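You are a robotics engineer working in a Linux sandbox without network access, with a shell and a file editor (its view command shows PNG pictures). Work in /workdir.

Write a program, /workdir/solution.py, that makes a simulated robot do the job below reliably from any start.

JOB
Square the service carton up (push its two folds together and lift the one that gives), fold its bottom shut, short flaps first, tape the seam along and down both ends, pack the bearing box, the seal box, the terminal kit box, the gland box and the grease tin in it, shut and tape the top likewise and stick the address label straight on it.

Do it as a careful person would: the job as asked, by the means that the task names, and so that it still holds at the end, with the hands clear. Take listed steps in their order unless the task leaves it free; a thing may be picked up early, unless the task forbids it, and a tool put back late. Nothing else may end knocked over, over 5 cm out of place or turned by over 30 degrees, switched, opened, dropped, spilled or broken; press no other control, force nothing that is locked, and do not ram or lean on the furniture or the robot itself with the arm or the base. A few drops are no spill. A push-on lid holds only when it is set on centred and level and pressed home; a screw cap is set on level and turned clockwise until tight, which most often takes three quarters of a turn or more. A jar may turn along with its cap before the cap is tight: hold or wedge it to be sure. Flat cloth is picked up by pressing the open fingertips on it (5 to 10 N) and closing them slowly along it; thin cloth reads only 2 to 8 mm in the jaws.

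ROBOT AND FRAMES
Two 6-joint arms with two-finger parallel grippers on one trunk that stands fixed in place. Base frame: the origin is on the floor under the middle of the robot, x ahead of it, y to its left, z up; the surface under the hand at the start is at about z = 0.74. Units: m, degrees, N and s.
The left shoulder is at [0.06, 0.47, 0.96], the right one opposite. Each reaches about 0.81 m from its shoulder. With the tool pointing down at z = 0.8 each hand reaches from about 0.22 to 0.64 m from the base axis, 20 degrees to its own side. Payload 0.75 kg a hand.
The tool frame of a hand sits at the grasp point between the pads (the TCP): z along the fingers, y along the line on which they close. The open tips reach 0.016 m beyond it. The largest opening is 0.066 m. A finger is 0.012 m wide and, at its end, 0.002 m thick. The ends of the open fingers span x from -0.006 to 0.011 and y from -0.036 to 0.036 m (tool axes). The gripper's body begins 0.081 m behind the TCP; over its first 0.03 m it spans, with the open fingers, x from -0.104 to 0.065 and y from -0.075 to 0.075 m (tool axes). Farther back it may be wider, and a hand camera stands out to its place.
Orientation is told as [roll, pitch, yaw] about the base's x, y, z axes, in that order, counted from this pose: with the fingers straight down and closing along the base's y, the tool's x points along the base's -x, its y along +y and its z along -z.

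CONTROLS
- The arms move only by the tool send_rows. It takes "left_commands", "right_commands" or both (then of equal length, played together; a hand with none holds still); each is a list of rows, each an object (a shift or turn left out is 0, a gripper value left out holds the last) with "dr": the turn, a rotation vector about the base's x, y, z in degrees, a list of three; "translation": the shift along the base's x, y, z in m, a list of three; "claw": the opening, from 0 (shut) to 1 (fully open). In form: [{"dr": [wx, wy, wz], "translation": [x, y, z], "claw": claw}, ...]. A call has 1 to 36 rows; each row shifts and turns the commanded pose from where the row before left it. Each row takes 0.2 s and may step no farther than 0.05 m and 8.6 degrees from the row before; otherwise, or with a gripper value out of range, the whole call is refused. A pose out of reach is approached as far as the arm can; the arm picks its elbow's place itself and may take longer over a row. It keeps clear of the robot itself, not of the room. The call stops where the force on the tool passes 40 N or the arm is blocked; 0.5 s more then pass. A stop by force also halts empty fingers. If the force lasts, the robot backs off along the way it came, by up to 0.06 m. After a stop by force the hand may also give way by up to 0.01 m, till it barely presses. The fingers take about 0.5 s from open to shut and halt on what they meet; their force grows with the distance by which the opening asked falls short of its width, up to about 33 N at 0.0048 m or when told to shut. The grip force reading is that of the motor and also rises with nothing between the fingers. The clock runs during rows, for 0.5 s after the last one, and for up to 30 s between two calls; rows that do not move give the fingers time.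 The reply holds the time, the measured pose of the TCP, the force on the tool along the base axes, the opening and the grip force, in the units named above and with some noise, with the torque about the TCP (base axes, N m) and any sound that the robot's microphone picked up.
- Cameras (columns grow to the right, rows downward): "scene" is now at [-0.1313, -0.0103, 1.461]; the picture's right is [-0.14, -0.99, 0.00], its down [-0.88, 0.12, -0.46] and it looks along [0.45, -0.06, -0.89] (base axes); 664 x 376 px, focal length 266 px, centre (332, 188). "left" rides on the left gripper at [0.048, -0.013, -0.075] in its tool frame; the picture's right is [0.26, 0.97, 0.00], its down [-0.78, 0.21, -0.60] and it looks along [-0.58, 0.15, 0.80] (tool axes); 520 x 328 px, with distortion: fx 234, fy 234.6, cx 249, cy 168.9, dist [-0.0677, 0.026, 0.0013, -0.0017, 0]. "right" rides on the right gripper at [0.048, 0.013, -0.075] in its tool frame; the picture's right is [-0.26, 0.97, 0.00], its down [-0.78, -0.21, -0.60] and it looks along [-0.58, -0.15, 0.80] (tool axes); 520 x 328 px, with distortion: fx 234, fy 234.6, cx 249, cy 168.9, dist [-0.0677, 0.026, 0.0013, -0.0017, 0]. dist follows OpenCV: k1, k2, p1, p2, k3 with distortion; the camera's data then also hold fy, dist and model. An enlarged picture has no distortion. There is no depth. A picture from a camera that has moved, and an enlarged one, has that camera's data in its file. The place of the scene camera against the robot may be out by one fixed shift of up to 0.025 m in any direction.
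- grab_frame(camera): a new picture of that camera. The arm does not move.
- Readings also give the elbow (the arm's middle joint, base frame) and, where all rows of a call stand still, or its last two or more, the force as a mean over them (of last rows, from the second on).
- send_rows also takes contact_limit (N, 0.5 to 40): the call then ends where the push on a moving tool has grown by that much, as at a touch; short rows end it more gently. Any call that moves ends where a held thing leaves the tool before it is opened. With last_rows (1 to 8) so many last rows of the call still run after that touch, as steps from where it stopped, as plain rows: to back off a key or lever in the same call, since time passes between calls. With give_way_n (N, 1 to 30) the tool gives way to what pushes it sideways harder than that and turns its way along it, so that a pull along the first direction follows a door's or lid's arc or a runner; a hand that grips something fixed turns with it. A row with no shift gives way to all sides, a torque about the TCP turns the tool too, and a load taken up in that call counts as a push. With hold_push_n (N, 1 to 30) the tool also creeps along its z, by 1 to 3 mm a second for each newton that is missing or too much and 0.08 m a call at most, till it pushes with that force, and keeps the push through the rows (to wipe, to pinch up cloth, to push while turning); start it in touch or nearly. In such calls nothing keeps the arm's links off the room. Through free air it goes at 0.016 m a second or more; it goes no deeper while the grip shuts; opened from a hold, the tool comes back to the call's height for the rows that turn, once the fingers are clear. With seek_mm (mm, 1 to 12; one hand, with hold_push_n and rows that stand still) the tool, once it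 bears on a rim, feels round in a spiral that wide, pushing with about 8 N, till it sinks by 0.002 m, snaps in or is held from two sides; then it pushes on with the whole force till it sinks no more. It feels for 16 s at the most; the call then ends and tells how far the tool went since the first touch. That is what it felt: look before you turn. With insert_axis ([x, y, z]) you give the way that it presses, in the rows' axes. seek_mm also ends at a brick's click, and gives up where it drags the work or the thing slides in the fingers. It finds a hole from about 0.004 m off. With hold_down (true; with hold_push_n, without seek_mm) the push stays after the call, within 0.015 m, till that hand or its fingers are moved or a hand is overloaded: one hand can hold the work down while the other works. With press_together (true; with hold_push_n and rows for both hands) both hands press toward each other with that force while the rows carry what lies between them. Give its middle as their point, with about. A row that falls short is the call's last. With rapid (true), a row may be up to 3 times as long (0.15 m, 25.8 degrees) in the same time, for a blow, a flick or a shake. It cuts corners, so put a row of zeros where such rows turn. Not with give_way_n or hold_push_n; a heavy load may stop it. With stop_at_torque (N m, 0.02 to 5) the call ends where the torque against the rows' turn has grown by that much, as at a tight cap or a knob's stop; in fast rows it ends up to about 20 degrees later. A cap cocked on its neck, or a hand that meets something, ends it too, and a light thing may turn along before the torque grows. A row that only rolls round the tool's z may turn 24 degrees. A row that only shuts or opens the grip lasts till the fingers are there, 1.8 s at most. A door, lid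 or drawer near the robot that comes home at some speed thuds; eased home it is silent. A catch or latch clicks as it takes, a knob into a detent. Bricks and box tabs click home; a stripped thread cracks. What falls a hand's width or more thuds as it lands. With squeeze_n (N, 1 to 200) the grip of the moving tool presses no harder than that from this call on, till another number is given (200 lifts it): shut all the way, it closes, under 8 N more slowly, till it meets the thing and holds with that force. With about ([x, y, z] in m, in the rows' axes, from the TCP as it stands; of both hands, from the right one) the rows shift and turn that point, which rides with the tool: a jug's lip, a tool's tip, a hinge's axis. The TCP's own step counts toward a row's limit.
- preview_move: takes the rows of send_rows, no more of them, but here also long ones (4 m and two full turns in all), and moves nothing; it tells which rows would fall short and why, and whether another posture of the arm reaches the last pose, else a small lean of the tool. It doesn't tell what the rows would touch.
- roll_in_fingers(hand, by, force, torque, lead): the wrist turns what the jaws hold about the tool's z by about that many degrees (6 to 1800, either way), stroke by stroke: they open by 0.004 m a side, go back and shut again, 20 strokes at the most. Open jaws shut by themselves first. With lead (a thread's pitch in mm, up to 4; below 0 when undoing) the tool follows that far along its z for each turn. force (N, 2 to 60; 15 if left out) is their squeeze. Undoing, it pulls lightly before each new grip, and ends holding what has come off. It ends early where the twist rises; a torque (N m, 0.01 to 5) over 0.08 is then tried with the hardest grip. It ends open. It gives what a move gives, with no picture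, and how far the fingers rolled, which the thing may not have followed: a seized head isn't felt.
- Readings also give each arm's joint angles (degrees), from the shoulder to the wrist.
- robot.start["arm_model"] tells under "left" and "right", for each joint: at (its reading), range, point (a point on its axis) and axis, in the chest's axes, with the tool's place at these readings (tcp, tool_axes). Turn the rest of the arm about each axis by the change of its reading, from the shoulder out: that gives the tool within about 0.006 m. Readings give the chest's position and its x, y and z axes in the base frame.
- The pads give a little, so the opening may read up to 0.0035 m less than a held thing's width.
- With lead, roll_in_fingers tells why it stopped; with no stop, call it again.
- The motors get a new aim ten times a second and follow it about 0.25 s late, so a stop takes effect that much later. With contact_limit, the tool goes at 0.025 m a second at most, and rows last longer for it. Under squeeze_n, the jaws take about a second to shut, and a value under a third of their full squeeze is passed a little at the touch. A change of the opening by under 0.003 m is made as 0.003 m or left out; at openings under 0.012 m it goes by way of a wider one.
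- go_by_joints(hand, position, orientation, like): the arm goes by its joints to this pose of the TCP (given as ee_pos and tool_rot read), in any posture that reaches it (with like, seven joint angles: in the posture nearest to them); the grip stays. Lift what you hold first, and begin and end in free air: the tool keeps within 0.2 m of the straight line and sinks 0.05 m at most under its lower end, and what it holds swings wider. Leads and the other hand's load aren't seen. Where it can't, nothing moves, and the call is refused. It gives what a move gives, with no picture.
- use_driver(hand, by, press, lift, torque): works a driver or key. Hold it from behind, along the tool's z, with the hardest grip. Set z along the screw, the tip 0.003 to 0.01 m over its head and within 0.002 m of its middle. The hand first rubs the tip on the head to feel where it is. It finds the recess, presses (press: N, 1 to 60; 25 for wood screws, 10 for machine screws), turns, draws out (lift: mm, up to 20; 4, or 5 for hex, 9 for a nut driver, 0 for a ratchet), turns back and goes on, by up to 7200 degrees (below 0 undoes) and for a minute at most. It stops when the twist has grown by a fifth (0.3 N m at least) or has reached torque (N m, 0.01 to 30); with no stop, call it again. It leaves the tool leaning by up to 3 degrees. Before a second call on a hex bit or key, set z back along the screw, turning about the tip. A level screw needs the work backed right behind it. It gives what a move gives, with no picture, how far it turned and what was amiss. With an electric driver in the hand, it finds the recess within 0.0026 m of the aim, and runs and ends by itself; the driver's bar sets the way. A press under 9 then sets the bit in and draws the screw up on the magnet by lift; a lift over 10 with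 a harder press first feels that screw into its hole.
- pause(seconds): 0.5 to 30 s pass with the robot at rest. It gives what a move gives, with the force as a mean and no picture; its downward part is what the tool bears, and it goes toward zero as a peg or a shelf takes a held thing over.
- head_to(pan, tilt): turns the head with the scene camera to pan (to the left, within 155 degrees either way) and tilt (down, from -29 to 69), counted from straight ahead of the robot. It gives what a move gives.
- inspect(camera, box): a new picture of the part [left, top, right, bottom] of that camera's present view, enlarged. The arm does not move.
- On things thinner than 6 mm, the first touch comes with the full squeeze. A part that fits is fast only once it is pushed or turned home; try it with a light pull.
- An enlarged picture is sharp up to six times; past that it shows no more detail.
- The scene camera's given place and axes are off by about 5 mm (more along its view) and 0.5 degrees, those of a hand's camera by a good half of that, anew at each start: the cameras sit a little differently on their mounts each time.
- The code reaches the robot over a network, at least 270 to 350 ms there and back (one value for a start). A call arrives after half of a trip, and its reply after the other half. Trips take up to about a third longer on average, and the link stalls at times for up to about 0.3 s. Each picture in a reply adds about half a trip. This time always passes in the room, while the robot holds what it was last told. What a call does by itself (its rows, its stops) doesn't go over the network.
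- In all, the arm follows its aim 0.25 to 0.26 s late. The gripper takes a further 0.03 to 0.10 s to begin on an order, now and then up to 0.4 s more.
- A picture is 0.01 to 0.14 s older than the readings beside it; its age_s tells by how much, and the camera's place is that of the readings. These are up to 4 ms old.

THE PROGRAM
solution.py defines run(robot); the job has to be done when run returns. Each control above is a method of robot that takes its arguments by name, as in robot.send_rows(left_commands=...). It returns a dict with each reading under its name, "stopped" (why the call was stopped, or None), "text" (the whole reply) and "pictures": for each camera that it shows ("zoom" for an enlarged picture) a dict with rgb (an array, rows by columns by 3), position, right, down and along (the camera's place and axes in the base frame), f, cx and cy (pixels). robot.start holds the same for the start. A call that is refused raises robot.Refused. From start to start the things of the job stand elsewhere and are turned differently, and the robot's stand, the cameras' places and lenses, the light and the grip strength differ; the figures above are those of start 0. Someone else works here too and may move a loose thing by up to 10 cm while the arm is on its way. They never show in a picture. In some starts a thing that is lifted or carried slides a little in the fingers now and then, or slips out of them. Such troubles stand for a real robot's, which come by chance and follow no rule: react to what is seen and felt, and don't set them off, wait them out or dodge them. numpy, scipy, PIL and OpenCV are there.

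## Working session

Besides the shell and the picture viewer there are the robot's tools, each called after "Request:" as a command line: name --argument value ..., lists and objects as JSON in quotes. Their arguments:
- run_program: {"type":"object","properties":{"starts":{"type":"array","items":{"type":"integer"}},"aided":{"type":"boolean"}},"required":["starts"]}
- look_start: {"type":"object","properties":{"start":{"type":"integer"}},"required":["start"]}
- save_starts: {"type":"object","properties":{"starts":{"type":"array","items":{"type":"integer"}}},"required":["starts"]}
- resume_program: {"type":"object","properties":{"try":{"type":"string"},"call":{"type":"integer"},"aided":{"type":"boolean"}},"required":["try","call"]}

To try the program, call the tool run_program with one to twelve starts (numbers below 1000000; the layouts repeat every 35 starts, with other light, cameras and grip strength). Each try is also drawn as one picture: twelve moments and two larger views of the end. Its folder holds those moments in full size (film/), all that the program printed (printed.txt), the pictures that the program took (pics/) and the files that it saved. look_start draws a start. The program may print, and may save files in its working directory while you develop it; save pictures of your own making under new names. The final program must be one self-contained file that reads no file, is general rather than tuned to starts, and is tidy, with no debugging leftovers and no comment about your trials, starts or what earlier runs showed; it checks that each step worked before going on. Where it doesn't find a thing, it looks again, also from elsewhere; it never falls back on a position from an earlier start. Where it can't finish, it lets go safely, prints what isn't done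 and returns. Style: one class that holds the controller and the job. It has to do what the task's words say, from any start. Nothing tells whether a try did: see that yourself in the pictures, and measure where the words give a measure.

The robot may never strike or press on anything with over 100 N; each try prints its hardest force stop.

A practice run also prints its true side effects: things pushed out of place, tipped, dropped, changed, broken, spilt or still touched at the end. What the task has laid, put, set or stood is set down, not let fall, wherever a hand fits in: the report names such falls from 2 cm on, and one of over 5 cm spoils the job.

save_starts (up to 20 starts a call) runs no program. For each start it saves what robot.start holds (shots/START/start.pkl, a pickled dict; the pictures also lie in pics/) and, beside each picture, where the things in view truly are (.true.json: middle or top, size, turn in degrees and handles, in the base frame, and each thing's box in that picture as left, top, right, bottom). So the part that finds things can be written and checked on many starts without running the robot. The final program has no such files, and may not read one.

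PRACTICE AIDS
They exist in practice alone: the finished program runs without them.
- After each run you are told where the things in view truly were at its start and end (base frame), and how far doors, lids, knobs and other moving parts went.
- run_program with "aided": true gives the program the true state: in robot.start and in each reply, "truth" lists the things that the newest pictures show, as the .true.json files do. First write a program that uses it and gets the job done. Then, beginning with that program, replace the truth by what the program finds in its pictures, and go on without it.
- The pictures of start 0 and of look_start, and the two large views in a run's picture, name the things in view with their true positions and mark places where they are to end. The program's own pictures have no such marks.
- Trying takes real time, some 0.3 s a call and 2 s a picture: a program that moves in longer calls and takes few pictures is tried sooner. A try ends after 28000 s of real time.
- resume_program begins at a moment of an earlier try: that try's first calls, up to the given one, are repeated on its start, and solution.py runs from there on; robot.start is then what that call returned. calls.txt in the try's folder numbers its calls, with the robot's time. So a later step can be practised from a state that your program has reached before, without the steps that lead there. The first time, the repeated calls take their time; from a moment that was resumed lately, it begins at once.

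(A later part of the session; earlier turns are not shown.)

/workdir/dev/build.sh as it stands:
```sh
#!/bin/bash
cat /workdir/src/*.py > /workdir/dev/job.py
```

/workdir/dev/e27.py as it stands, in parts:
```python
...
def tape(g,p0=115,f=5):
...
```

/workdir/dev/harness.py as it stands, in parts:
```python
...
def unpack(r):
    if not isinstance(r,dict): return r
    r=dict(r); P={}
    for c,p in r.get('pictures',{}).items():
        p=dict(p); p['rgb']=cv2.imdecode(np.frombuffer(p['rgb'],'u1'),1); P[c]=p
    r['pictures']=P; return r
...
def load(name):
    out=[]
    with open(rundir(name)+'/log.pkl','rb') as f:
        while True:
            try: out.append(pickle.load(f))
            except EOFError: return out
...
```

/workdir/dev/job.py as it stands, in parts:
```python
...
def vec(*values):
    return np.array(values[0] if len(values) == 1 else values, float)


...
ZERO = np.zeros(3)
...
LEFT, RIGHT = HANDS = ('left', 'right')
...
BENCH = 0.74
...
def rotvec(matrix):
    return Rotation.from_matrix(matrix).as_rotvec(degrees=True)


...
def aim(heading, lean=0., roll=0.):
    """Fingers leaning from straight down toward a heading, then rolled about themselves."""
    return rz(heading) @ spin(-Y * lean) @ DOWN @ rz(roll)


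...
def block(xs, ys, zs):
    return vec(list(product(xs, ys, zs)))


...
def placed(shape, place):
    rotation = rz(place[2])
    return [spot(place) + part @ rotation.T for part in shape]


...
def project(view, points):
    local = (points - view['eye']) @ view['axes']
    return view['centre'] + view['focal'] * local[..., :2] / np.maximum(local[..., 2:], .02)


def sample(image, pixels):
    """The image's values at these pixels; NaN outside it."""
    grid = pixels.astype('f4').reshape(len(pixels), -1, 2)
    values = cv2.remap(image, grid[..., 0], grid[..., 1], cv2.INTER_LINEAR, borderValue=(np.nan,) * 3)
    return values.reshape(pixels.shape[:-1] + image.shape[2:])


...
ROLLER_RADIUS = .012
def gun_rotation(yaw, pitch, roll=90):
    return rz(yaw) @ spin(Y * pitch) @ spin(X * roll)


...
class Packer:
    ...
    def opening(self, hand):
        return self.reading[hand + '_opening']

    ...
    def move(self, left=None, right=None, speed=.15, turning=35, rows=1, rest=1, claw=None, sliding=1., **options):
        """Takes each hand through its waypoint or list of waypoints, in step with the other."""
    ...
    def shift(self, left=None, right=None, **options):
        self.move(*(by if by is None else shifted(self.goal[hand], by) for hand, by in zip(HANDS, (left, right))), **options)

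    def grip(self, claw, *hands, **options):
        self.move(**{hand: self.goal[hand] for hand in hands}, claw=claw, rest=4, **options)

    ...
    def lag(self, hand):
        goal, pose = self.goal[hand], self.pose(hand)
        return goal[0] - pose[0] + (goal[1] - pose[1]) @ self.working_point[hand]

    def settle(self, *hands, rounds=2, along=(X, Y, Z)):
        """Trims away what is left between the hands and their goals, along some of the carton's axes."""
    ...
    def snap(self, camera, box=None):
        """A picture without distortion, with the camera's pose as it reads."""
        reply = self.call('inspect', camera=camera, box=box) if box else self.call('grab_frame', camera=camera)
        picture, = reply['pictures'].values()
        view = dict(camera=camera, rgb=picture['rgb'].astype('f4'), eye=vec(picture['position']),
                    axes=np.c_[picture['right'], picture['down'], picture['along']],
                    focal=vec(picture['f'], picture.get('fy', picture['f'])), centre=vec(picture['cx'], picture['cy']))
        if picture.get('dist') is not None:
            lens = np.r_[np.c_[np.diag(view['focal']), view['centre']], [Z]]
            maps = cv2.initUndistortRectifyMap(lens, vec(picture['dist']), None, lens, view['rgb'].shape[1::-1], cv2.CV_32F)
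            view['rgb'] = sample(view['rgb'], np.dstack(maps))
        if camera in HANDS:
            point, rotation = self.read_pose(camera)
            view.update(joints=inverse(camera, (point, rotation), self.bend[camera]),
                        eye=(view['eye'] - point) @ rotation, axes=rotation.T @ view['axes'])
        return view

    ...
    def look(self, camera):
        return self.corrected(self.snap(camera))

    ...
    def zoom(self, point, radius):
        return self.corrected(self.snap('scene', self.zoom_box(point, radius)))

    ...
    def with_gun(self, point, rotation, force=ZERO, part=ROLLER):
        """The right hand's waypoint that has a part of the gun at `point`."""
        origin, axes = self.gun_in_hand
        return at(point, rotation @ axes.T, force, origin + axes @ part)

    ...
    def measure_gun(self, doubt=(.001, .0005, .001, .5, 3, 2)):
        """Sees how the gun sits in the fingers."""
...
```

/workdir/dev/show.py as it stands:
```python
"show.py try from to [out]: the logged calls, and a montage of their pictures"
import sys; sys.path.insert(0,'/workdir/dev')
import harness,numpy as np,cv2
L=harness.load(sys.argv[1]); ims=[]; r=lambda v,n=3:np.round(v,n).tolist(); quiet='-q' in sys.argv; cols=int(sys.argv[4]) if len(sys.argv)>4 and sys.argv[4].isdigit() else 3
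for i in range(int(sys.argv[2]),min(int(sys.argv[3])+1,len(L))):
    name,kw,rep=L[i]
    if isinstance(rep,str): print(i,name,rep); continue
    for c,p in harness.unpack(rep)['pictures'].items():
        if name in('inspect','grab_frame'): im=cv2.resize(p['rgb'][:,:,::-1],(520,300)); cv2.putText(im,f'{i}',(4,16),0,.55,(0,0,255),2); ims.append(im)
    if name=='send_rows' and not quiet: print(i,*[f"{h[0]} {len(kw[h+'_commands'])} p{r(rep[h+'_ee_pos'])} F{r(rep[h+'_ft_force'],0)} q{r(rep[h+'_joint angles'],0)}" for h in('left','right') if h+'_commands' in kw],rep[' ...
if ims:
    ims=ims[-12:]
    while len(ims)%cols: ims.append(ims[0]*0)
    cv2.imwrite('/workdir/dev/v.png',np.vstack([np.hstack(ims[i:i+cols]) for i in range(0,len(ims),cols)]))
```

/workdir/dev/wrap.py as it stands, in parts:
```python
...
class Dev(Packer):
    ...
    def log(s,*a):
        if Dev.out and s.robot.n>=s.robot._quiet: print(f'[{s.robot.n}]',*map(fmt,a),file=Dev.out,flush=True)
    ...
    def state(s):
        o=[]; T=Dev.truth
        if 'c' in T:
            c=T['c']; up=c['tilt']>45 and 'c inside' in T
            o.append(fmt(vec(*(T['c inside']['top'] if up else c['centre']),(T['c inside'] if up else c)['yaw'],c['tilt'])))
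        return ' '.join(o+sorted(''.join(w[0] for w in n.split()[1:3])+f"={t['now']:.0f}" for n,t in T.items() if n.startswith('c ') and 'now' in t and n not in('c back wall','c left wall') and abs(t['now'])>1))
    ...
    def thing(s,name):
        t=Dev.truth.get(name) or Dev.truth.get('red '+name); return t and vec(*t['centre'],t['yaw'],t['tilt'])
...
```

View /workdir/dev/v.png

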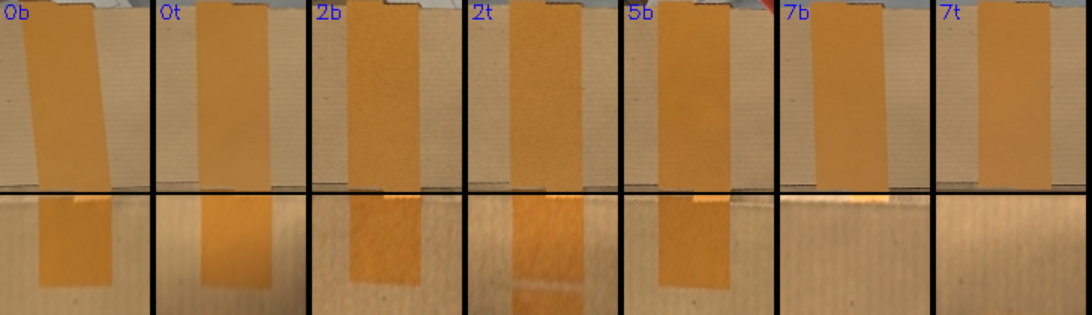

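```bash
cd /workdir; for r in 095_start7:283:386 095_start2:296:305 095_start2:356:392; do IFS=: read a b c <<< $r; awk -v b=$b -v c=$c '{n=substr($1,2)+0} n>=b && n<=c && $2!="heard"' runs/$a/dbg.txt | sed 's/m\b//g' | cut -c1-150; echo; done
```

```text
[286] edge mine [139 0 -47] p120 true [141 4 -46] p120 [366 -31 -25] lag [3 -0 -3] F7 op21.9
[289] roll 0 2.6 mine [131 1 -45] p121 true [139 5 -51] p118 [366 -31 -25] lag [5 -1 -5] F7 op22.3
[292] roll 4 2.4 mine [127 0 -46] p122 true [140 4 -56] p117 [366 -31 -25] lag [5 -0 -4] F6 op22.5
[295] roll 9 2.8 mine [124 -0 -47] p121 true [138 5 -59] p116 [366 -31 -25] lag [4 0 -3] F11 op23.0
[298] roll 12 3 mine [119 -0 -40] p121 true [140 4 -54] p113 [366 -31 -25] lag [4 0 2] F15 op23.5
[301] roll 15 3.6 mine [118 0 -22] p120 true [140 5 -39] p112 [366 -31 -25] lag [3 -0 -1] F20 op23.5
[304] roll 15 3.1 mine [116 -0 -8] p121 true [138 4 -26] p112 [366 -31 -25] lag [5 0 -2] F6 op23.7
[307] roll 15 3.9 mine [115 0 3] p119 true [139 3 -14] p110 [366 -31 -25] lag [6 -0 -3] F6 op23.7
[310] roll 15 3.1 mine [114 0 9] p119 true [138 6 -7] p111 [366 -31 -25] lag [7 -0 -1] F13 op23.7
[313] roll 15 1234 mine [110 1 24] p121 true [132 6 6] p113 [366 -31 -25] lag [11 -1 -8] F8 op23.7
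[315] tape gun [1 1 0 -47 3.2 1.5] 355 | [541 -116 1071 145 93]
[319] edge mine [109 -2 22] p105 true [105 -7 24] p107 [366 -31 -25] lag [-1 2 -2] F4 op21.9
[322] roll 0 8 mine [110 -0 11] p100 true [104 -6 13] p102 [366 -31 -25] lag [-2 0 3] F9 op21.9
[324] roll 0 5.8 mine [87 -1 11] p100 true [79 -6 14] p103 [366 -31 -25] lag [-2 1 3] F12 op21.9
[326] roll 0 5.3 mine [65 -1 11] p100 true [57 -7 13] p103 [366 -31 -25] lag [-3 1 3] F12 op21.9
[329] roll 0 5.7 mine [42 2 11] p100 true [34 -5 13] p103 [366 -31 -25] lag [-2 -2 3] F8 op21.9
[333] side | lag -3 1 -5; -3 -1 4; | [366 -30 921 -25 90] bb=90 fb=90 ft=2 lb=92 rb=92 rw=88
[334] tape gun [0 -0 0 121 -1.5 -1.8] 455 | [469 -81 1067 163 88]
[336] roll 0 -3.6 mine [15 0 13] p85 true [11 -4 14] p86 [367 -29 -25] lag [-5 -0 1] F11 op21.9
[338] roll 0 10.2 mine [-17 1 13] p69 true [-14 -4 14] p69 [367 -29 -25] lag [-3 -1 1] F10 op21.9
[340] roll 0 9.6 mine [-46 1 11] p54 true [-43 -5 15] p52 [367 -29 -25] lag [-4 -1 3] F9 op21.9
[342] roll 0 7.1 mine [-80 -0 8] p42 true [-73 -5 14] p39 [367 -29 -25] lag [-0 0 6] F8 op22.1
[345] roll 0 4.9 mine [-101 -1 6] p34 true [-93 -6 13] p31 [367 -29 -25] lag [1 1 8] F10 op22.1
[347] roll 0 5.7 mine [-119 0 4] p29 true [-112 -5 14] p26 [367 -29 -25] lag [3 -0 10] F9 op22.1
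[349] tape gun [-1 -0 2 70 -1045 -72] 604 | [136 81 1020 -28 90]
[353] edge mine [-141 -1 -14] p20 true [-136 0 -11] p19 [367 -29 -25] lag [-2 1 0] F1 op21.9
[356] roll 0 2.4 mine [-131 -1 -14] p19 true [-132 -5 -23] p22 [367 -29 -25] lag [-5 1 0] F8 op22.3
[359] roll 4 3.2 mine [-127 -1 -13] p20 true [-133 -8 -27] p24 [367 -29 -25] lag [-4 1 -1] F7 op22.8
[362] roll 7 2.9 mine [-125 -0 -14] p20 true [-135 -10 -32] p26 [367 -29 -25] lag [-4 0 -0] F10 op23.0
[364] roll 10 3.8 mine [-121 0 -24] p23 true [-135 -13 -45] p30 [367 -29 -25] lag [-5 -0 0] F16 op23.5
[367] roll 11 2.4 mine [-118 1 -34] p25 true [-135 -15 -56] p34 [367 -29 -25] lag [-7 -1 -0] F17 op23.7
[370] roll 15 3.5 mine [-113 -0 -43] p29 true [-135 -12 -68] p39 [367 -29 -25] lag [-8 0 -1] F6 op24.2
[372] roll 8 2 mine [-110 0 -41] p35 true [-134 -11 -62] p44 [367 -29 -25] lag [-18 -0 -1] F17 op24.2
[375] roll 8 1.5 mine [-111 -0 -41] p43 true [-137 -11 -58] p52 [367 -29 -25] lag [-18 0 -1] F16 op24.2
[378] roll 8 1124 mine [-113 1 -38] p50 true [-142 -9 -54] p60 [367 -29 -25] lag [-16 -1 -4] F4 op24.2
[381] roll 8 1.5 mine [-118 -0 -40] p57 true [-148 -7 -54] p67 [367 -29 -25] lag [-11 0 -2] F6 op24.2
[383] away mine [-161 -4 -46] p54 true [-189 -1 -59] p64 [367 -29 -25] lag [-5 4 8] F9 op24.2

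[296] tape gun [0 -0 -0 116 -1.3 -788] 486 | [610 -143 974 155 89]
[300] edge mine [142 -1 -51] p120 true [148 0 -51] p119 [376 -29 -26] lag [0 1 1] F10 op21.9
[303] roll 0 4.1 mine [132 -1 -50] p122 true [139 -0 -52] p120 [376 -29 -26] lag [4 1 -0] F22 op21.9

[357] roll 0 6.7 mine [-117 -1 9] p28 true [-110 -3 13] p27 [377 -28 -26] lag [1 1 5] F11 op21.9
[359] tape gun [1 -0 -0 -33 -15 270] 434 | [151 83 1018 -27 91]
[363] edge mine [-143 0 -11] p21 true [-138 -2 -9] p21 [377 -28 -26] lag [-0 -0 -3] F6 op21.9
[366] roll 0 3.9 mine [-134 1 -13] p20 true [-132 -4 -14] p21 [377 -28 -26] lag [-2 -1 -1] F17 op21.9
[368] roll 1 4.1 mine [-133 0 -14] p20 true [-133 -3 -16] p21 [377 -28 -26] lag [-2 -0 -0] F19 op21.9
[370] roll 1 4.2 mine [-133 0 -14] p20 true [-134 -6 -16] p21 [377 -28 -26] lag [-2 -0 -0] F18 op21.9
[373] roll 1 3.2 mine [-133 -1 -23] p23 true [-133 -4 -26] p24 [377 -28 -26] lag [-2 1 -1] F7 op21.9
[375] roll 4 4.3 mine [-132 -0 -34] p26 true [-133 -4 -36] p28 [377 -28 -26] lag [-1 0 -0] F19 op21.9
[378] roll 3 4.1 mine [-131 1 -42] p28 true [-133 -4 -46] p31 [377 -28 -26] lag [-2 -1 -2] F5 op21.9
[381] roll 2 3.4 mine [-130 0 -44] p37 true [-133 -6 -46] p39 [377 -28 -26] lag [-4 -0 2] F15 op22.0
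[384] roll 2 3.4 mine [-128 1 -40] p45 true [-134 -7 -42] p47 [377 -28 -26] lag [-6 -1 -2] F4 op22.0
[387] roll 2 3.2 mine [-130 0 -41] p52 true [-137 -5 -42] p55 [377 -28 -26] lag [-4 -0 -1] F18 op22.0
[390] roll 2 4 mine [-132 1 -40] p60 true [-139 -6 -43] p63 [377 -28 -26] lag [-3 -1 -2] F15 op22.2
[392] away mine [-164 -3 -41] p55 true [-172 -7 -43] p58 [377 -28 -26] lag [-2 3 3] F9 op22.2
```

```bash
cd /workdir; cat > /tmp/a.py <<'E'
import sys,glob,os; sys.path.insert(0,'/workdir/dev')
import harness,numpy as np
for d in sorted(glob.glob('runs/09[345]*')):
    try: L=harness.load(os.path.basename(d))
    except Exception as e: continue
    f={'left':[], 'right':[]}; g=[]
    for n,kw,r in L[1:]:
        if isinstance(r,str) or n!='send_rows': continue
        for h in f: f[h].append(r[h+'_gripper_force'])
        if .02<r['right_opening']<.025 and r['right_gripper_force']>10: g.append(r['right_gripper_force'])
    print(d,[round(np.percentile(f[h],98),1) for h in f],g and np.round(np.percentile(g,[5,50,95]),1))
E
python /tmp/a.py; grep -n "gun gripped" runs/095_start2/dbg.txt; python dev/show.py 095_start2 277 297 2 -q
```

```text
runs/093_start21 [np.float64(33.4), np.float64(33.5)] [32.6 33.  33.5]
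runs/094_start0 [np.float64(25.8), np.float64(0.1)] []
runs/094_start1 [np.float64(23.7), np.float64(0.2)] []
runs/094_start10 [np.float64(16.7), np.float64(6.6)] []
runs/094_start14 [np.float64(30.9), np.float64(31.3)] [30.8 31.1 31.3]
runs/094_start2 [np.float64(29.8), np.float64(33.4)] [32.4 32.9 33.4]
runs/094_start22 [np.float64(33.2), np.float64(33.6)] [32.5 33.  33.6]
runs/094_start3 [np.float64(29.5), np.float64(33.5)] [32.6 33.1 33.5]
runs/094_start4 [np.float64(22.3), np.float64(25.3)] [24.4 25.  25.4]
runs/094_start5 [np.float64(32.9), np.float64(33.4)] [32.6 33.  33.7]
runs/094_start7 [np.float64(18.4), np.float64(0.2)] []
runs/095_start0 [np.float64(33.2), np.float64(33.5)] [32.6 33.  33.5]
runs/095_start2 [np.float64(33.3), np.float64(33.5)] [32.5 33.  33.3]
runs/095_start3 [np.float64(26.1), np.float64(26.2)] []
runs/095_start5 [np.float64(33.2), np.float64(33.6)] [32.5 33.  33.5]
runs/095_start7 [np.float64(23.3), np.float64(23.5)] [22.6 23.  23.5]
57:[290] gun gripped 27m | lag 2 0 1; -2 1 -0; | [376m -29m 921m -26 90] bb=90 bt=2 fb=90 ft=2 lb=92 rb=92 rw=88
229:[826] gun gripped 27m | lag -2 1 2; -2 1 -0; | [364m -33m 748m 155 90] bb=90 bt=90 fb=90 ft=90 lb=90 lt=90 rb=90 rt=90 rw=92
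```

View /workdir/dev/v.png

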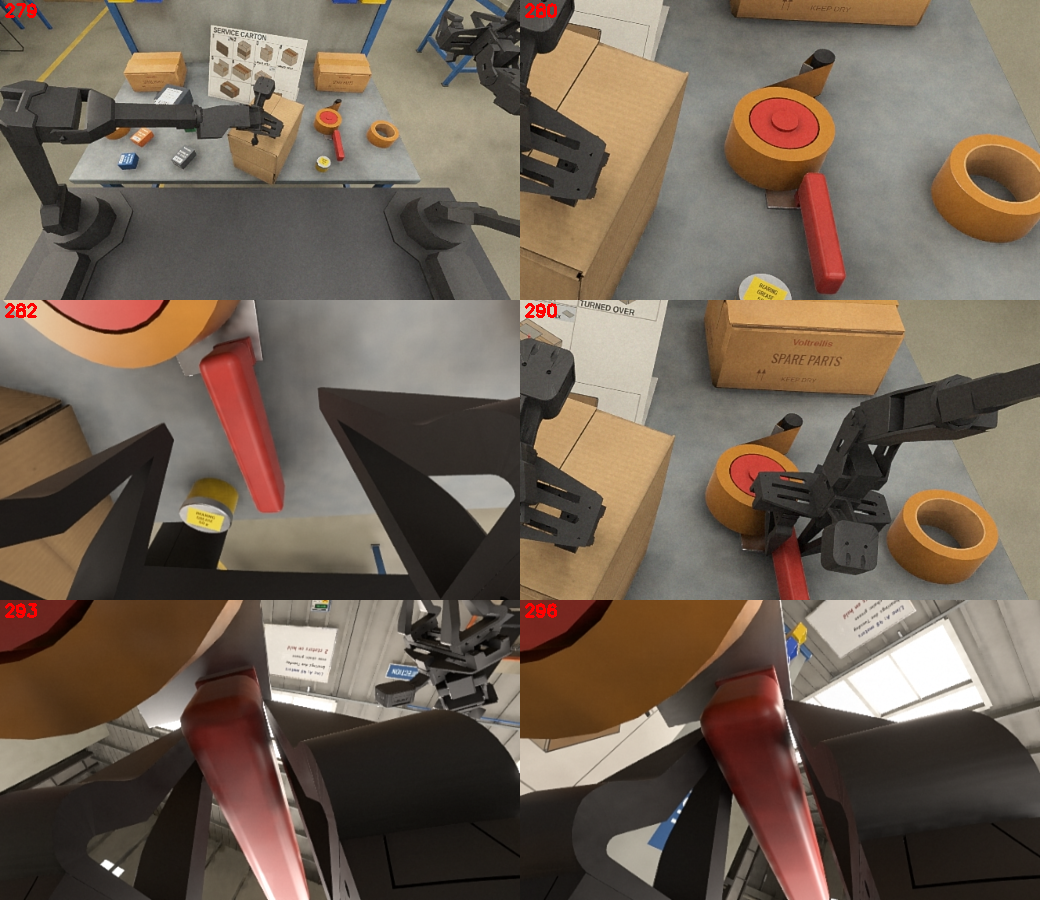

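```bash
cd /workdir
cat > dev/x1.py <<'E'

def _ts(s):
    def stand(h,p=64): return s.with_gun(vec(.43,-.38,BENCH+ROLLER_RADIUS+h),gun_rotation(s.site[2],p))
    def see(t):
        s.zoom(vec(.42,-.38,.85),.17); s.log(t,s.thing('tape gun'),s.opening(RIGHT),s.lag(RIGHT),s.reading['right_moment'])
    s.move(right=stand(.01)); s.settle(RIGHT); see('over')
    s.move(right=stand(0),speed=.03); s.load[RIGHT]=0,ZERO; s.move(right=stand(-.002),rows=3); see('stands')
    s.grip(.46,RIGHT); see('open')
    s.shift(right=s.goal[RIGHT][1]@Z*.02,speed=.04); see('advanced')
    s.grip(0,RIGHT); see('shut')
    s.load[RIGHT]=3.9,vec(.078,-.018,0); s.shift(right=Z*.07,rest=3); see('lifted')
    s.gun_in_hand=s.gun_in_hand[0]-Z*.02,s.gun_in_hand[1]
    s.measure_gun((.004,.001,.006,2,6,2)); s.measure_gun()
    raise SystemExit
Dev.tape_seam=_ts
E
python dev/go.py 095_start7 10 279 -x dev/x1.py 2>&1 | tail -3
```

```text
resume 095_start7 279
```

Request:
resume_program --try "095_start7" --call 279 --aided true

```text
start 7: the program ran to its end; ended at 605 s after 17 calls; force stops 0; side effects: sp carton back bottom is still touched; sp carton front bottom is still touched; sp gun is still touched; picture: runs/097_start7/film.png
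truly, at the start (base frame, m): service carton middle [0.382, -0.019, 0.742], turned -77.0 degrees; bearing box middle [0.423, 0.303, 0.757], turned 73.0 degrees; service carton inside top [0.338, -0.029, 0.828], turned -77.0 degrees; seal box middle [0.326, 0.26, 0.752], turned 171.0 degrees; terminal kit box middle [0.567, 0.087, 0.758], turned 3.0 degrees; gland box middle [0.33, 0.166, 0.756], turned 176.0 degrees; grease tin middle [0.308, -0.379, 0.758], turned -93.0 degrees; address label middle [0.512, 0.317, 0.815], turned -92.0 degrees; service carton back bottom flap middle [0.329, -0.206, 0.752], turned to 0.0 degrees (shut 90.0, open 0.0); service carton back wall middle [0.42, -0.184, 0.752], turned to 178.0 degrees (shut 90.0, open 0.0); service carton front bottom flap middle [0.29, -0.04, 0.742], turned to 0.0 degrees (shut 90.0, open 0.0); service carton left bottom flap middle [0.286, -0.005, 0.749], turned to 0.0 degrees (shut 90.0, open 0.0); service carton left wall middle [0.374, 0.015, 0.749], turned to 2.0 degrees (shut 90.0, open 0.0); service carton back top flap middle [0.512, -0.163, 0.752], turned to 0.0 degrees (shut 90.0, open 0.0); service carton front top flap middle [0.473, 0.002, 0.742], turned to 0.0 degrees (shut 90.0, open 0.0); service carton left top flap middle [0.461, 0.036, 0.749], turned to 0.0 degrees (shut 90.0, open 0.0)
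truly, at the end (base frame, m): service carton middle [0.33, -0.108, 0.876], turned -25.0 degrees; bearing box middle [0.423, 0.303, 0.757], turned 73.0 degrees; service carton inside top [0.366, -0.03, 0.921], turned -25.0 degrees; seal box middle [0.326, 0.26, 0.752], turned 171.0 degrees; terminal kit box middle [0.567, 0.087, 0.758], turned 3.0 degrees; gland box middle [0.328, 0.181, 0.756], turned 180.0 degrees; grease tin middle [0.308, -0.379, 0.758], turned -93.0 degrees; address label middle [0.512, 0.317, 0.815], turned -92.0 degrees; service carton left bottom flap middle [0.297, 0.001, 0.921], turned to 92.4 degrees (shut 90.0, open 0.0); service carton front bottom flap middle [0.348, -0.069, 0.927], turned to 90.3 degrees (shut 90.0, open 0.0); service carton back bottom flap middle [0.39, 0.007, 0.927], turned to 90.3 degrees (shut 90.0, open 0.0); red tape gun middle [0.42, -0.36, 0.97], turned -23.0 degrees; service carton left wall middle [0.259, 0.021, 0.876], turned to 87.9 degrees (shut 90.0, open 0.0); service carton back wall middle [0.409, 0.046, 0.876], turned to 92.1 degrees (shut 90.0, open 0.0); service carton right bottom flap middle [0.441, -0.063, 0.922], turned to 92.0 degrees (shut 90.0, open 0.0); service carton left top flap middle [0.259, 0.021, 0.786], turned to 0.0 degrees (shut 90.0, open 0.0)
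truly, parts that move: service carton back bottom flap turns from 90 (shut) to 0 (open) degrees: 0 at the start, 0 to 90.3 on the way, 90.3 at the end; service carton back wall turns from 90 (shut) to 0 (open) degrees: 178 at the start, 45 to 178 on the way, 92.1 at the end; service carton front bottom flap turns from 90 (shut) to 0 (open) degrees: 0 at the start, -0.4 to 90.3 on the way, 90.3 at the end; service carton left bottom flap turns from 90 (shut) to 0 (open) degrees: 0 at the start, -40.1 to 151.7 on the way, 92.4 at the end; service carton left wall turns from 90 (shut) to 0 (open) degrees: 2 at the start, 2 to 135 on the way, 87.9 at the end; service carton back top flap turns from 90 (shut) to 0 (open) degrees: 0 at the start, -3.8 to 3.8 on the way, -1 at the end; service carton front top flap turns from 90 (shut) to 0 (open) degrees: 0 at the start, -0.7 to 5.5 on the way, 1.9 at the end; service carton left top flap turns from 90 (shut) to 0 (open) degrees: 0 at the start, 0 to 0 on the way, 0 at the end
```

```bash
cd /workdir; cat runs/097_start7/dbg.txt | cut -c1-160; python dev/show.py 097_start7 280 300 3 -q
```

```text
[279] STEP 10 _ts t 583.1
[283] over [412m -378m 910m -16 93] 22m [-0m 1m -0m] [-130m 290m 60m]
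[286] stands [413m -376m 902m -17 93] 22m [-5m -1m -3m] [-310m -90m -20m]
[288] open [415m -366m 900m -21 90] 30m [-2m 0m 1m] [200m -70m 50m]
[290] advanced [415m -360m 900m -29 90] 30m [2m 1m 5m] [190m -70m 190m]
[292] shut [419m -361m 901m -28 90] 22m [-1m 2m 4m] [100m -110m 30m]
[294] lifted [420m -360m 970m -23 91] 22m [-1m 1m 3m] [310m 90m -10m]
[295] tape gun [-3m -1m -18m -190m -3.6 -368m] 516m | [420m -360m 970m -23 91]
[296] tape gun [-0m 0m -0m -110m -110m 39m] 505m | [420m -360m 970m -23 91]
```

View /workdir/dev/v.png

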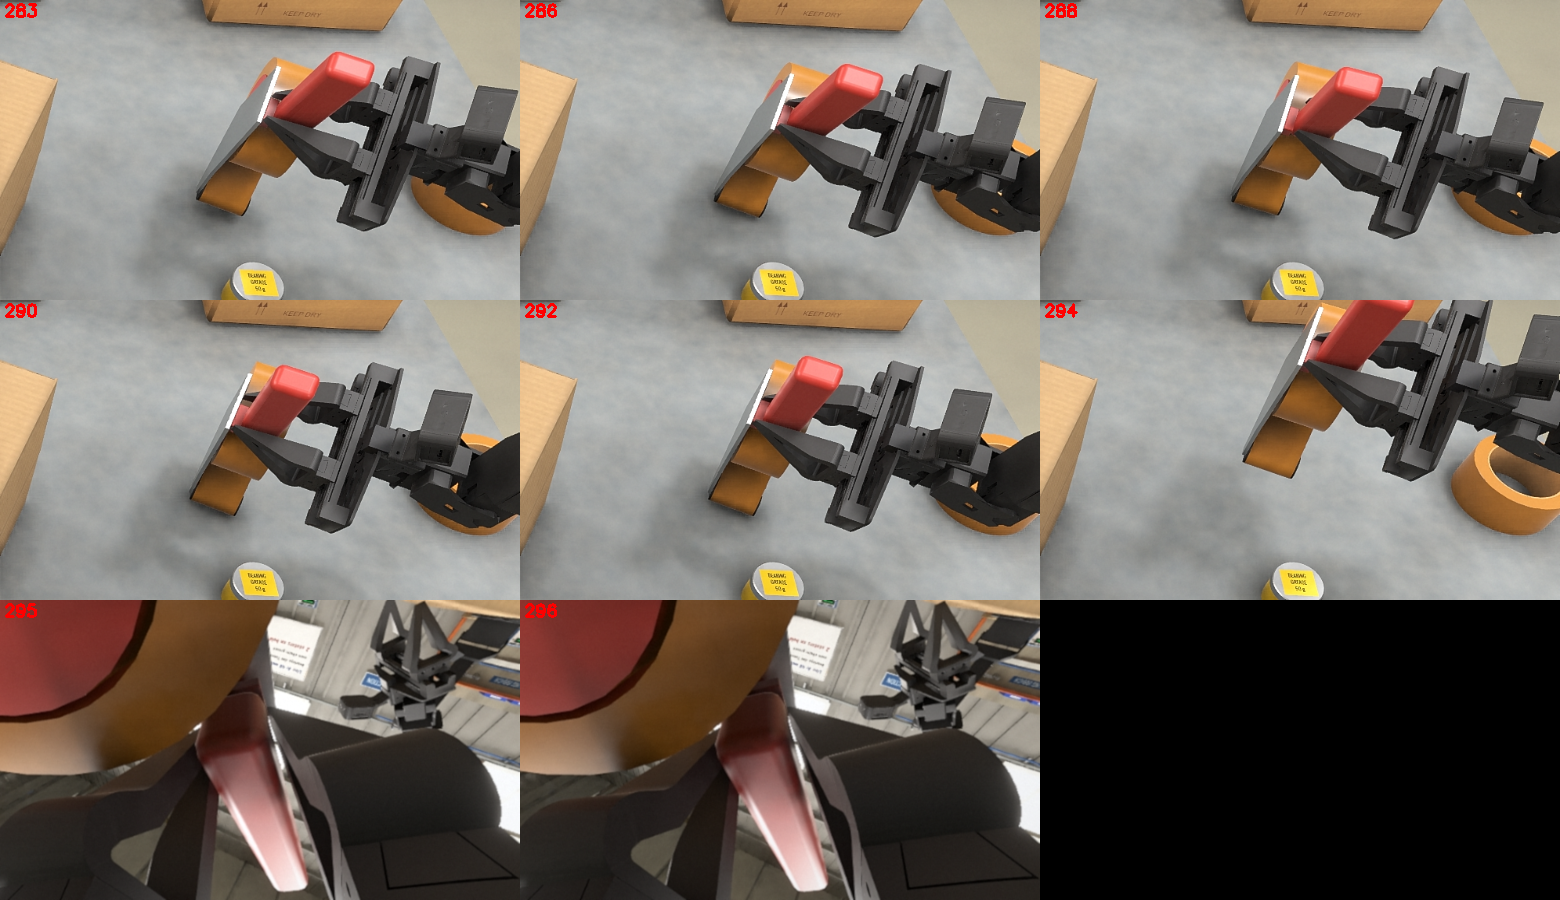

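```bash
cd /workdir; cat > /tmp/a.py <<'E'
import sys; sys.path.insert(0,'/workdir/dev')
import harness,pickle
from job import *
ims=[]
for run in ('095_start2','095_start7'):
    L=harness.load(run); ck=pickle.load(open(f'runs/{run}/check.pkl','rb')); n,state,_=pickle.loads(ck[10])
    class R: start=state['reading']; Refused=KeyError
    s=Packer(R); s.__dict__.update(state); i=[j for j in range(n) if L[j][0]=='grab_frame' and L[j][1]['camera']=='right'][-2]
    R.grab_frame=lambda **k: harness.unpack(L[i][2]); v=s.look(RIGHT)
    xs,ys=np.arange(-.14,-.24,-.00025),np.arange(.1,-.02,-.00025)
    im=np.nan_to_num(sample(v['rgb'],project(v,placed([block(xs,ys,[.003])],s.gun_place)[0].reshape(len(xs),len(ys),3)))).astype('u1')[:,:,::-1].copy()
    for x in range(150,240,10): cv2.line(im,(0,(x-140)*4),(30,(x-140)*4),(0,255,0)); cv2.putText(im,str(x),(32,(x-140)*4+4),0,.4,(0,255,0))
    for y in range(0,100,20): cv2.putText(im,'|%d'%y,((100-y)*4,12),0,.4,(0,255,0))
    ims.append(im)
cv2.imwrite('dev/v.png',np.hstack(ims))
E
python /tmp/a.py
```

```text
(no output)
```

View /workdir/dev/v.png

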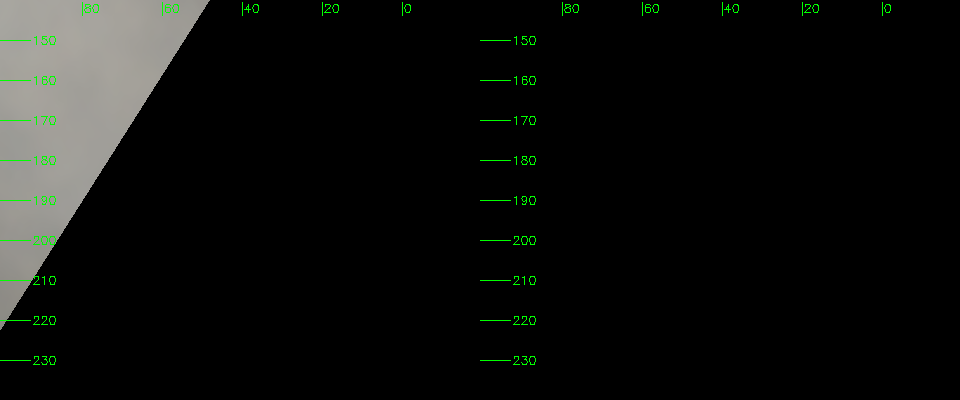

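```bash
cd /workdir; sed -i "s/=='right'\]\[-2\]/=='right'][-1]/" /tmp/a.py; python /tmp/a.py
```

```text
(no output)
```

View /workdir/dev/v.png

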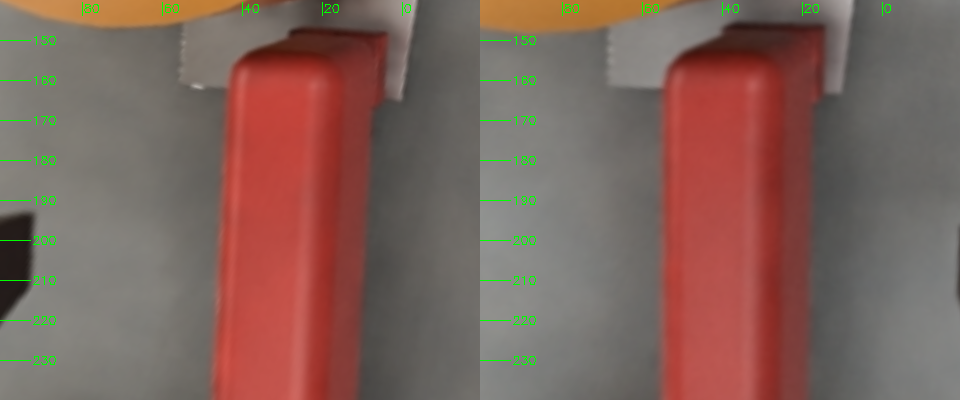

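```bash
cd /workdir; cat > dev/x1.py <<'E'

_old=Packer.tape_seam
def _ts(s):
    global GUN_GRIP
    def stand(h,p=64): return s.with_gun(vec(.43,-.38,BENCH+ROLLER_RADIUS+h),gun_rotation(s.site[2],p))
    def see(t):
        s.zoom(vec(.42,-.38,.85),.17); s.log(t,s.thing('tape gun'),s.opening(RIGHT),s.lag(RIGHT),s.reading['right_moment'])
    s.move(right=stand(.01)); s.settle(RIGHT)
    s.move(right=stand(0),speed=.03); s.load[RIGHT]=0,ZERO; s.move(right=stand(-.002),rows=3); see('stands')
    s.grip(.46,RIGHT)
    s.shift(right=s.goal[RIGHT][1]@X*-.022,speed=.04); see('back')
    s.shift(right=s.goal[RIGHT][1]@Z*.022,speed=.04); see('advanced')
    s.grip(0,RIGHT); see('shut')
    s.load[RIGHT]=3.9,vec(.1,-.018,-.022); s.shift(right=Z*.07,rest=3); see('lifted')
    GUN_GRIP=GUN_GRIP+(-.022,0,-.022); s.gun_in_hand=-aim(180)@GUN_GRIP,aim(180)
    s.measure_gun((.004,.001,.006,2,6,2)); s.measure_gun(); s.log('in hand',s.gun_in_hand[0]+aim(180)@GUN_GRIP,rotvec(s.gun_in_hand[1]@aim(180)))
    _old(s); raise SystemExit
Dev.tape_seam=_ts
E
python dev/go.py 095_start7 10 279 -x dev/x1.py 2>&1 | tail -3
```

```text
resume 095_start7 279
```

Request:
resume_program --try "095_start7" --call 279 --aided true

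```text
start 7: the program ran to its end; ended at 771 s after 127 calls; force stops 0; side effects: sp gun is still touched; picture: runs/098_start7/film.png
truly, at the start (base frame, m): service carton middle [0.382, -0.019, 0.742], turned -77.0 degrees; bearing box middle [0.423, 0.303, 0.757], turned 73.0 degrees; service carton inside top [0.338, -0.029, 0.828], turned -77.0 degrees; seal box middle [0.326, 0.26, 0.752], turned 171.0 degrees; terminal kit box middle [0.567, 0.087, 0.758], turned 3.0 degrees; gland box middle [0.33, 0.166, 0.756], turned 176.0 degrees; grease tin middle [0.308, -0.379, 0.758], turned -93.0 degrees; address label middle [0.512, 0.317, 0.815], turned -92.0 degrees; service carton back bottom flap middle [0.329, -0.206, 0.752], turned to 0.0 degrees (shut 90.0, open 0.0); service carton back wall middle [0.42, -0.184, 0.752], turned to 178.0 degrees (shut 90.0, open 0.0); service carton front bottom flap middle [0.29, -0.04, 0.742], turned to 0.0 degrees (shut 90.0, open 0.0); service carton left bottom flap middle [0.286, -0.005, 0.749], turned to 0.0 degrees (shut 90.0, open 0.0); service carton left wall middle [0.374, 0.015, 0.749], turned to 2.0 degrees (shut 90.0, open 0.0); service carton back top flap middle [0.512, -0.163, 0.752], turned to 0.0 degrees (shut 90.0, open 0.0); service carton front top flap middle [0.473, 0.002, 0.742], turned to 0.0 degrees (shut 90.0, open 0.0); service carton left top flap middle [0.461, 0.036, 0.749], turned to 0.0 degrees (shut 90.0, open 0.0)
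truly, at the end (base frame, m): service carton middle [0.332, -0.104, 0.876], turned -25.0 degrees; bearing box middle [0.423, 0.303, 0.757], turned 73.0 degrees; service carton inside top [0.368, -0.025, 0.921], turned -25.0 degrees; seal box middle [0.326, 0.26, 0.752], turned 171.0 degrees; terminal kit box middle [0.567, 0.087, 0.758], turned 3.0 degrees; gland box middle [0.328, 0.181, 0.756], turned 180.0 degrees; grease tin middle [0.308, -0.379, 0.758], turned -93.0 degrees; address label middle [0.512, 0.317, 0.815], turned -92.0 degrees; red tape gun middle [0.168, -0.093, 1.112], turned -35.0 degrees; service carton left bottom flap middle [0.299, 0.006, 0.922], turned to 92.3 degrees (shut 90.0, open 0.0); service carton front bottom flap middle [0.35, -0.064, 0.927], turned to 89.6 degrees (shut 90.0, open 0.0); service carton left wall middle [0.26, 0.025, 0.876], turned to 88.0 degrees (shut 90.0, open 0.0); service carton back bottom flap middle [0.392, 0.012, 0.927], turned to 90.3 degrees (shut 90.0, open 0.0); service carton back wall middle [0.41, 0.051, 0.876], turned to 92.0 degrees (shut 90.0, open 0.0); service carton right bottom flap middle [0.443, -0.058, 0.922], turned to 91.9 degrees (shut 90.0, open 0.0); service carton left top flap middle [0.26, 0.025, 0.787], turned to 0.0 degrees (shut 90.0, open 0.0)
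truly, parts that move: service carton back bottom flap turns from 90 (shut) to 0 (open) degrees: 0 at the start, 0 to 90.4 on the way, 90.3 at the end; service carton back wall turns from 90 (shut) to 0 (open) degrees: 178 at the start, 92 to 178 on the way, 92 at the end; service carton front bottom flap turns from 90 (shut) to 0 (open) degrees: 0 at the start, 0 to 90.3 on the way, 89.6 at the end; service carton left bottom flap turns from 90 (shut) to 0 (open) degrees: 0 at the start, 0 to 92.4 on the way, 92.3 at the end; service carton left wall turns from 90 (shut) to 0 (open) degrees: 2 at the start, 2 to 88 on the way, 88 at the end; service carton back top flap turns from 90 (shut) to 0 (open) degrees: 0 at the start, 0 to 0 on the way, 0 at the end; service carton front top flap turns from 90 (shut) to 0 (open) degrees: 0 at the start, 0 to 2 on the way, 1 at the end; service carton left top flap turns from 90 (shut) to 0 (open) degrees: 0 at the start, 0 to 0 on the way, 0 at the end
```

```bash
cd /workdir; cat runs/098_start7/dbg.txt | sed 's/m\b//g; s/ \[36. -.. -2.\] lag/ lag/' | cut -c1-130; python dev/show.py 098_start7 284 297 3 -q
```

```text
[279] STEP 10 _ts t 583.1
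[285] stands [413 -377 901 -18 93] 22 [-5 1 -3] [-220 -150 110]
[288] back [414 -368 901 -21 90] 30 [0 3 5] [150 -90 200]
[290] advanced [414 -365 901 -26 90] 30 [-1 2 3] [190 -60 180]
[292] shut [417 -366 901 -27 90] 20 [-1 1 3] [250 -180 50]
[294] lifted [415 -367 971 -26 90] 19 [1 2 2] [380 100 30]
[295] tape gun [-2 -1 -2 2 -5.9 56] 225 | [415 -367 971 -26 90]
[296] tape gun [-1 0 -0 -15 2.3 28] 367 | [415 -367 971 -26 90]
[296] in hand [-3 1 -10] [2 3.6 -124]
[299] tape gun [0 0 -0 -38 602 39] 202 | [604 -128 976 155 90]
[303] edge mine [142 -1 -49] p121 true [142 10 -48] p121 lag [-0 1 -1] F4 op19.3
[306] roll 0 3.1 mine [131 -1 -45] p121 true [139 11 -50] p119 lag [5 1 -5] F8 op20.0
[309] roll 3 3.5 mine [127 0 -46] p122 true [138 13 -56] p119 lag [6 -0 -4] F4 op20.0
[312] roll 5 3.5 mine [126 -0 -48] p122 true [139 10 -59] p118 lag [6 0 -2] F10 op20.2
[315] roll 6 3.4 mine [124 1 -38] p121 true [139 13 -49] p116 lag [6 -1 0] F12 op20.5
[318] roll 8 3.3 mine [123 3 -17] p120 true [140 14 -30] p115 lag [5 -3 -6] F22 op20.7
[321] roll 10 3 mine [120 0 -6] p121 true [140 13 -20] p114 lag [5 -0 -4] F18 op20.9
[324] roll 14 3.9 mine [115 -2 0] p120 true [140 10 -17] p112 lag [7 2 -0] F8 op21.4
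[327] roll 14 3 mine [115 1 12] p119 true [140 14 -6] p112 lag [7 -1 -4] F12 op21.4
[330] roll 14 151 mine [91 3 28] p123 true [98 16 22] p121 lag [31 -3 -12] F16 op19.3
[332] tape gun [1 0 -0 -165 -30 538] 194 | [550 -101 1072 158 90]
[336] edge mine [109 -1 22] p105 true [114 11 20] p105 lag [-1 1 -2] F4 op19.3
[337] heard rip
[339] roll 0 6.3 mine [109 -2 13] p101 true [109 11 13] p101 lag [-1 2 1] F8 op19.3
[340] heard rip
[342] roll 0 7.1 mine [88 0 12] p100 true [87 14 14] p101 lag [-3 -0 2] F11 op19.3
[343] heard rip
[344] roll 0 5.3 mine [64 -1 12] p100 true [62 12 14] p102 lag [-2 1 2] F13 op19.3
[345] heard rip
[346] roll 0 4.6 mine [43 -1 12] p100 true [40 12 14] p102 lag [-3 1 2] F12 op19.3
[349] heard rip
[350] side | lag -3 -0 -5; -1 2 2; | [367 -29 921 -25 90] bb=90 bt=1 fb=90 lb=92 rb=92 rw=88
[351] tape gun [0 0 0 -11 68 -1153] 113 | [478 -68 1069 161 89]
[352] heard rip
[354] roll 0 -4.3 mine [13 1 13] p85 true [15 12 13] p86 lag [-3 -1 1] F10 op19.3
[355] heard rip
[356] roll 0 11.3 mine [-15 0 11] p69 true [-7 11 14] p68 lag [-5 -0 3] F11 op19.1
[357] heard rip
[358] roll 0 8.3 mine [-47 -1 9] p55 true [-38 9 13] p53 lag [-3 1 5] F7 op19.1
[359] heard rip, rip
[360] roll 0 7.4 mine [-78 -0 6] p42 true [-69 11 13] p40 lag [-2 0 8] F9 op19.3
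[361] heard rip
[362] roll 0 6.1 mine [-100 -1 5] p35 true [-93 10 13] p33 lag [0 1 9] F9 op19.3
[363] heard rip
[365] roll 0 4.7 mine [-116 -0 4] p29 true [-108 10 14] p26 lag [-0 0 10] F11 op19.3
[367] tape gun [-1 0 -0 -81 3 -403] 195 | [146 98 1022 -28 85]
[371] edge mine [-141 0 -12] p21 true [-138 6 -6] p20 lag [-2 -0 -2] F1 op19.1
[372] heard rip
[374] roll 0 3.9 mine [-132 0 -10] p19 true [-134 1 -12] p21 lag [-4 -0 -4] F5 op19.8
[377] roll 1 3.3 mine [-130 -0 -12] p20 true [-132 -2 -15] p21 lag [-5 0 -2] F3 op20.0
[380] roll 3 3.6 mine [-129 0 -12] p19 true [-135 -2 -17] p22 lag [-4 -0 -2] F17 op20.0
[383] roll 5 3.2 mine [-126 1 -24] p22 true [-132 -10 -32] p26 lag [-6 -1 -0] F4 op20.5
[386] roll 7 3.1 mine [-122 0 -33] p25 true [-136 -18 -43] p30 lag [-7 -0 -1] F6 op20.9
[389] roll 10 2.3 mine [-118 -1 -44] p28 true [-135 -24 -56] p33 lag [-8 1 0] F18 op21.4
[392] roll 7 2.6 mine [-116 -1 -43] p35 true [-134 -23 -53] p41 lag [-13 1 1] F5 op21.4
[393] heard snap
[395] roll 7 3 mine [-116 -0 -43] p43 true [-138 -23 -50] p49 lag [-12 0 1] F7 op21.4
[398] roll 7 1.8 mine [-117 0 -43] p51 true [-141 -22 -47] p58 lag [-12 -0 1] F16 op21.6
[400] roll 7 2.6 mine [-119 -1 -42] p58 true [-144 -20 -45] p65 lag [-10 1 -0] F15 op21.6
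[402] away mine [-164 -1 -41] p55 true [-181 8 -48] p60 lag [-2 1 3] F12 op21.2
[406] taped | lag -1 -2 -1; -1 0 3; | [368 -25 921 -25 90] bb=90 bt=1 fb=90 lb=92 rb=92 rw=88
```

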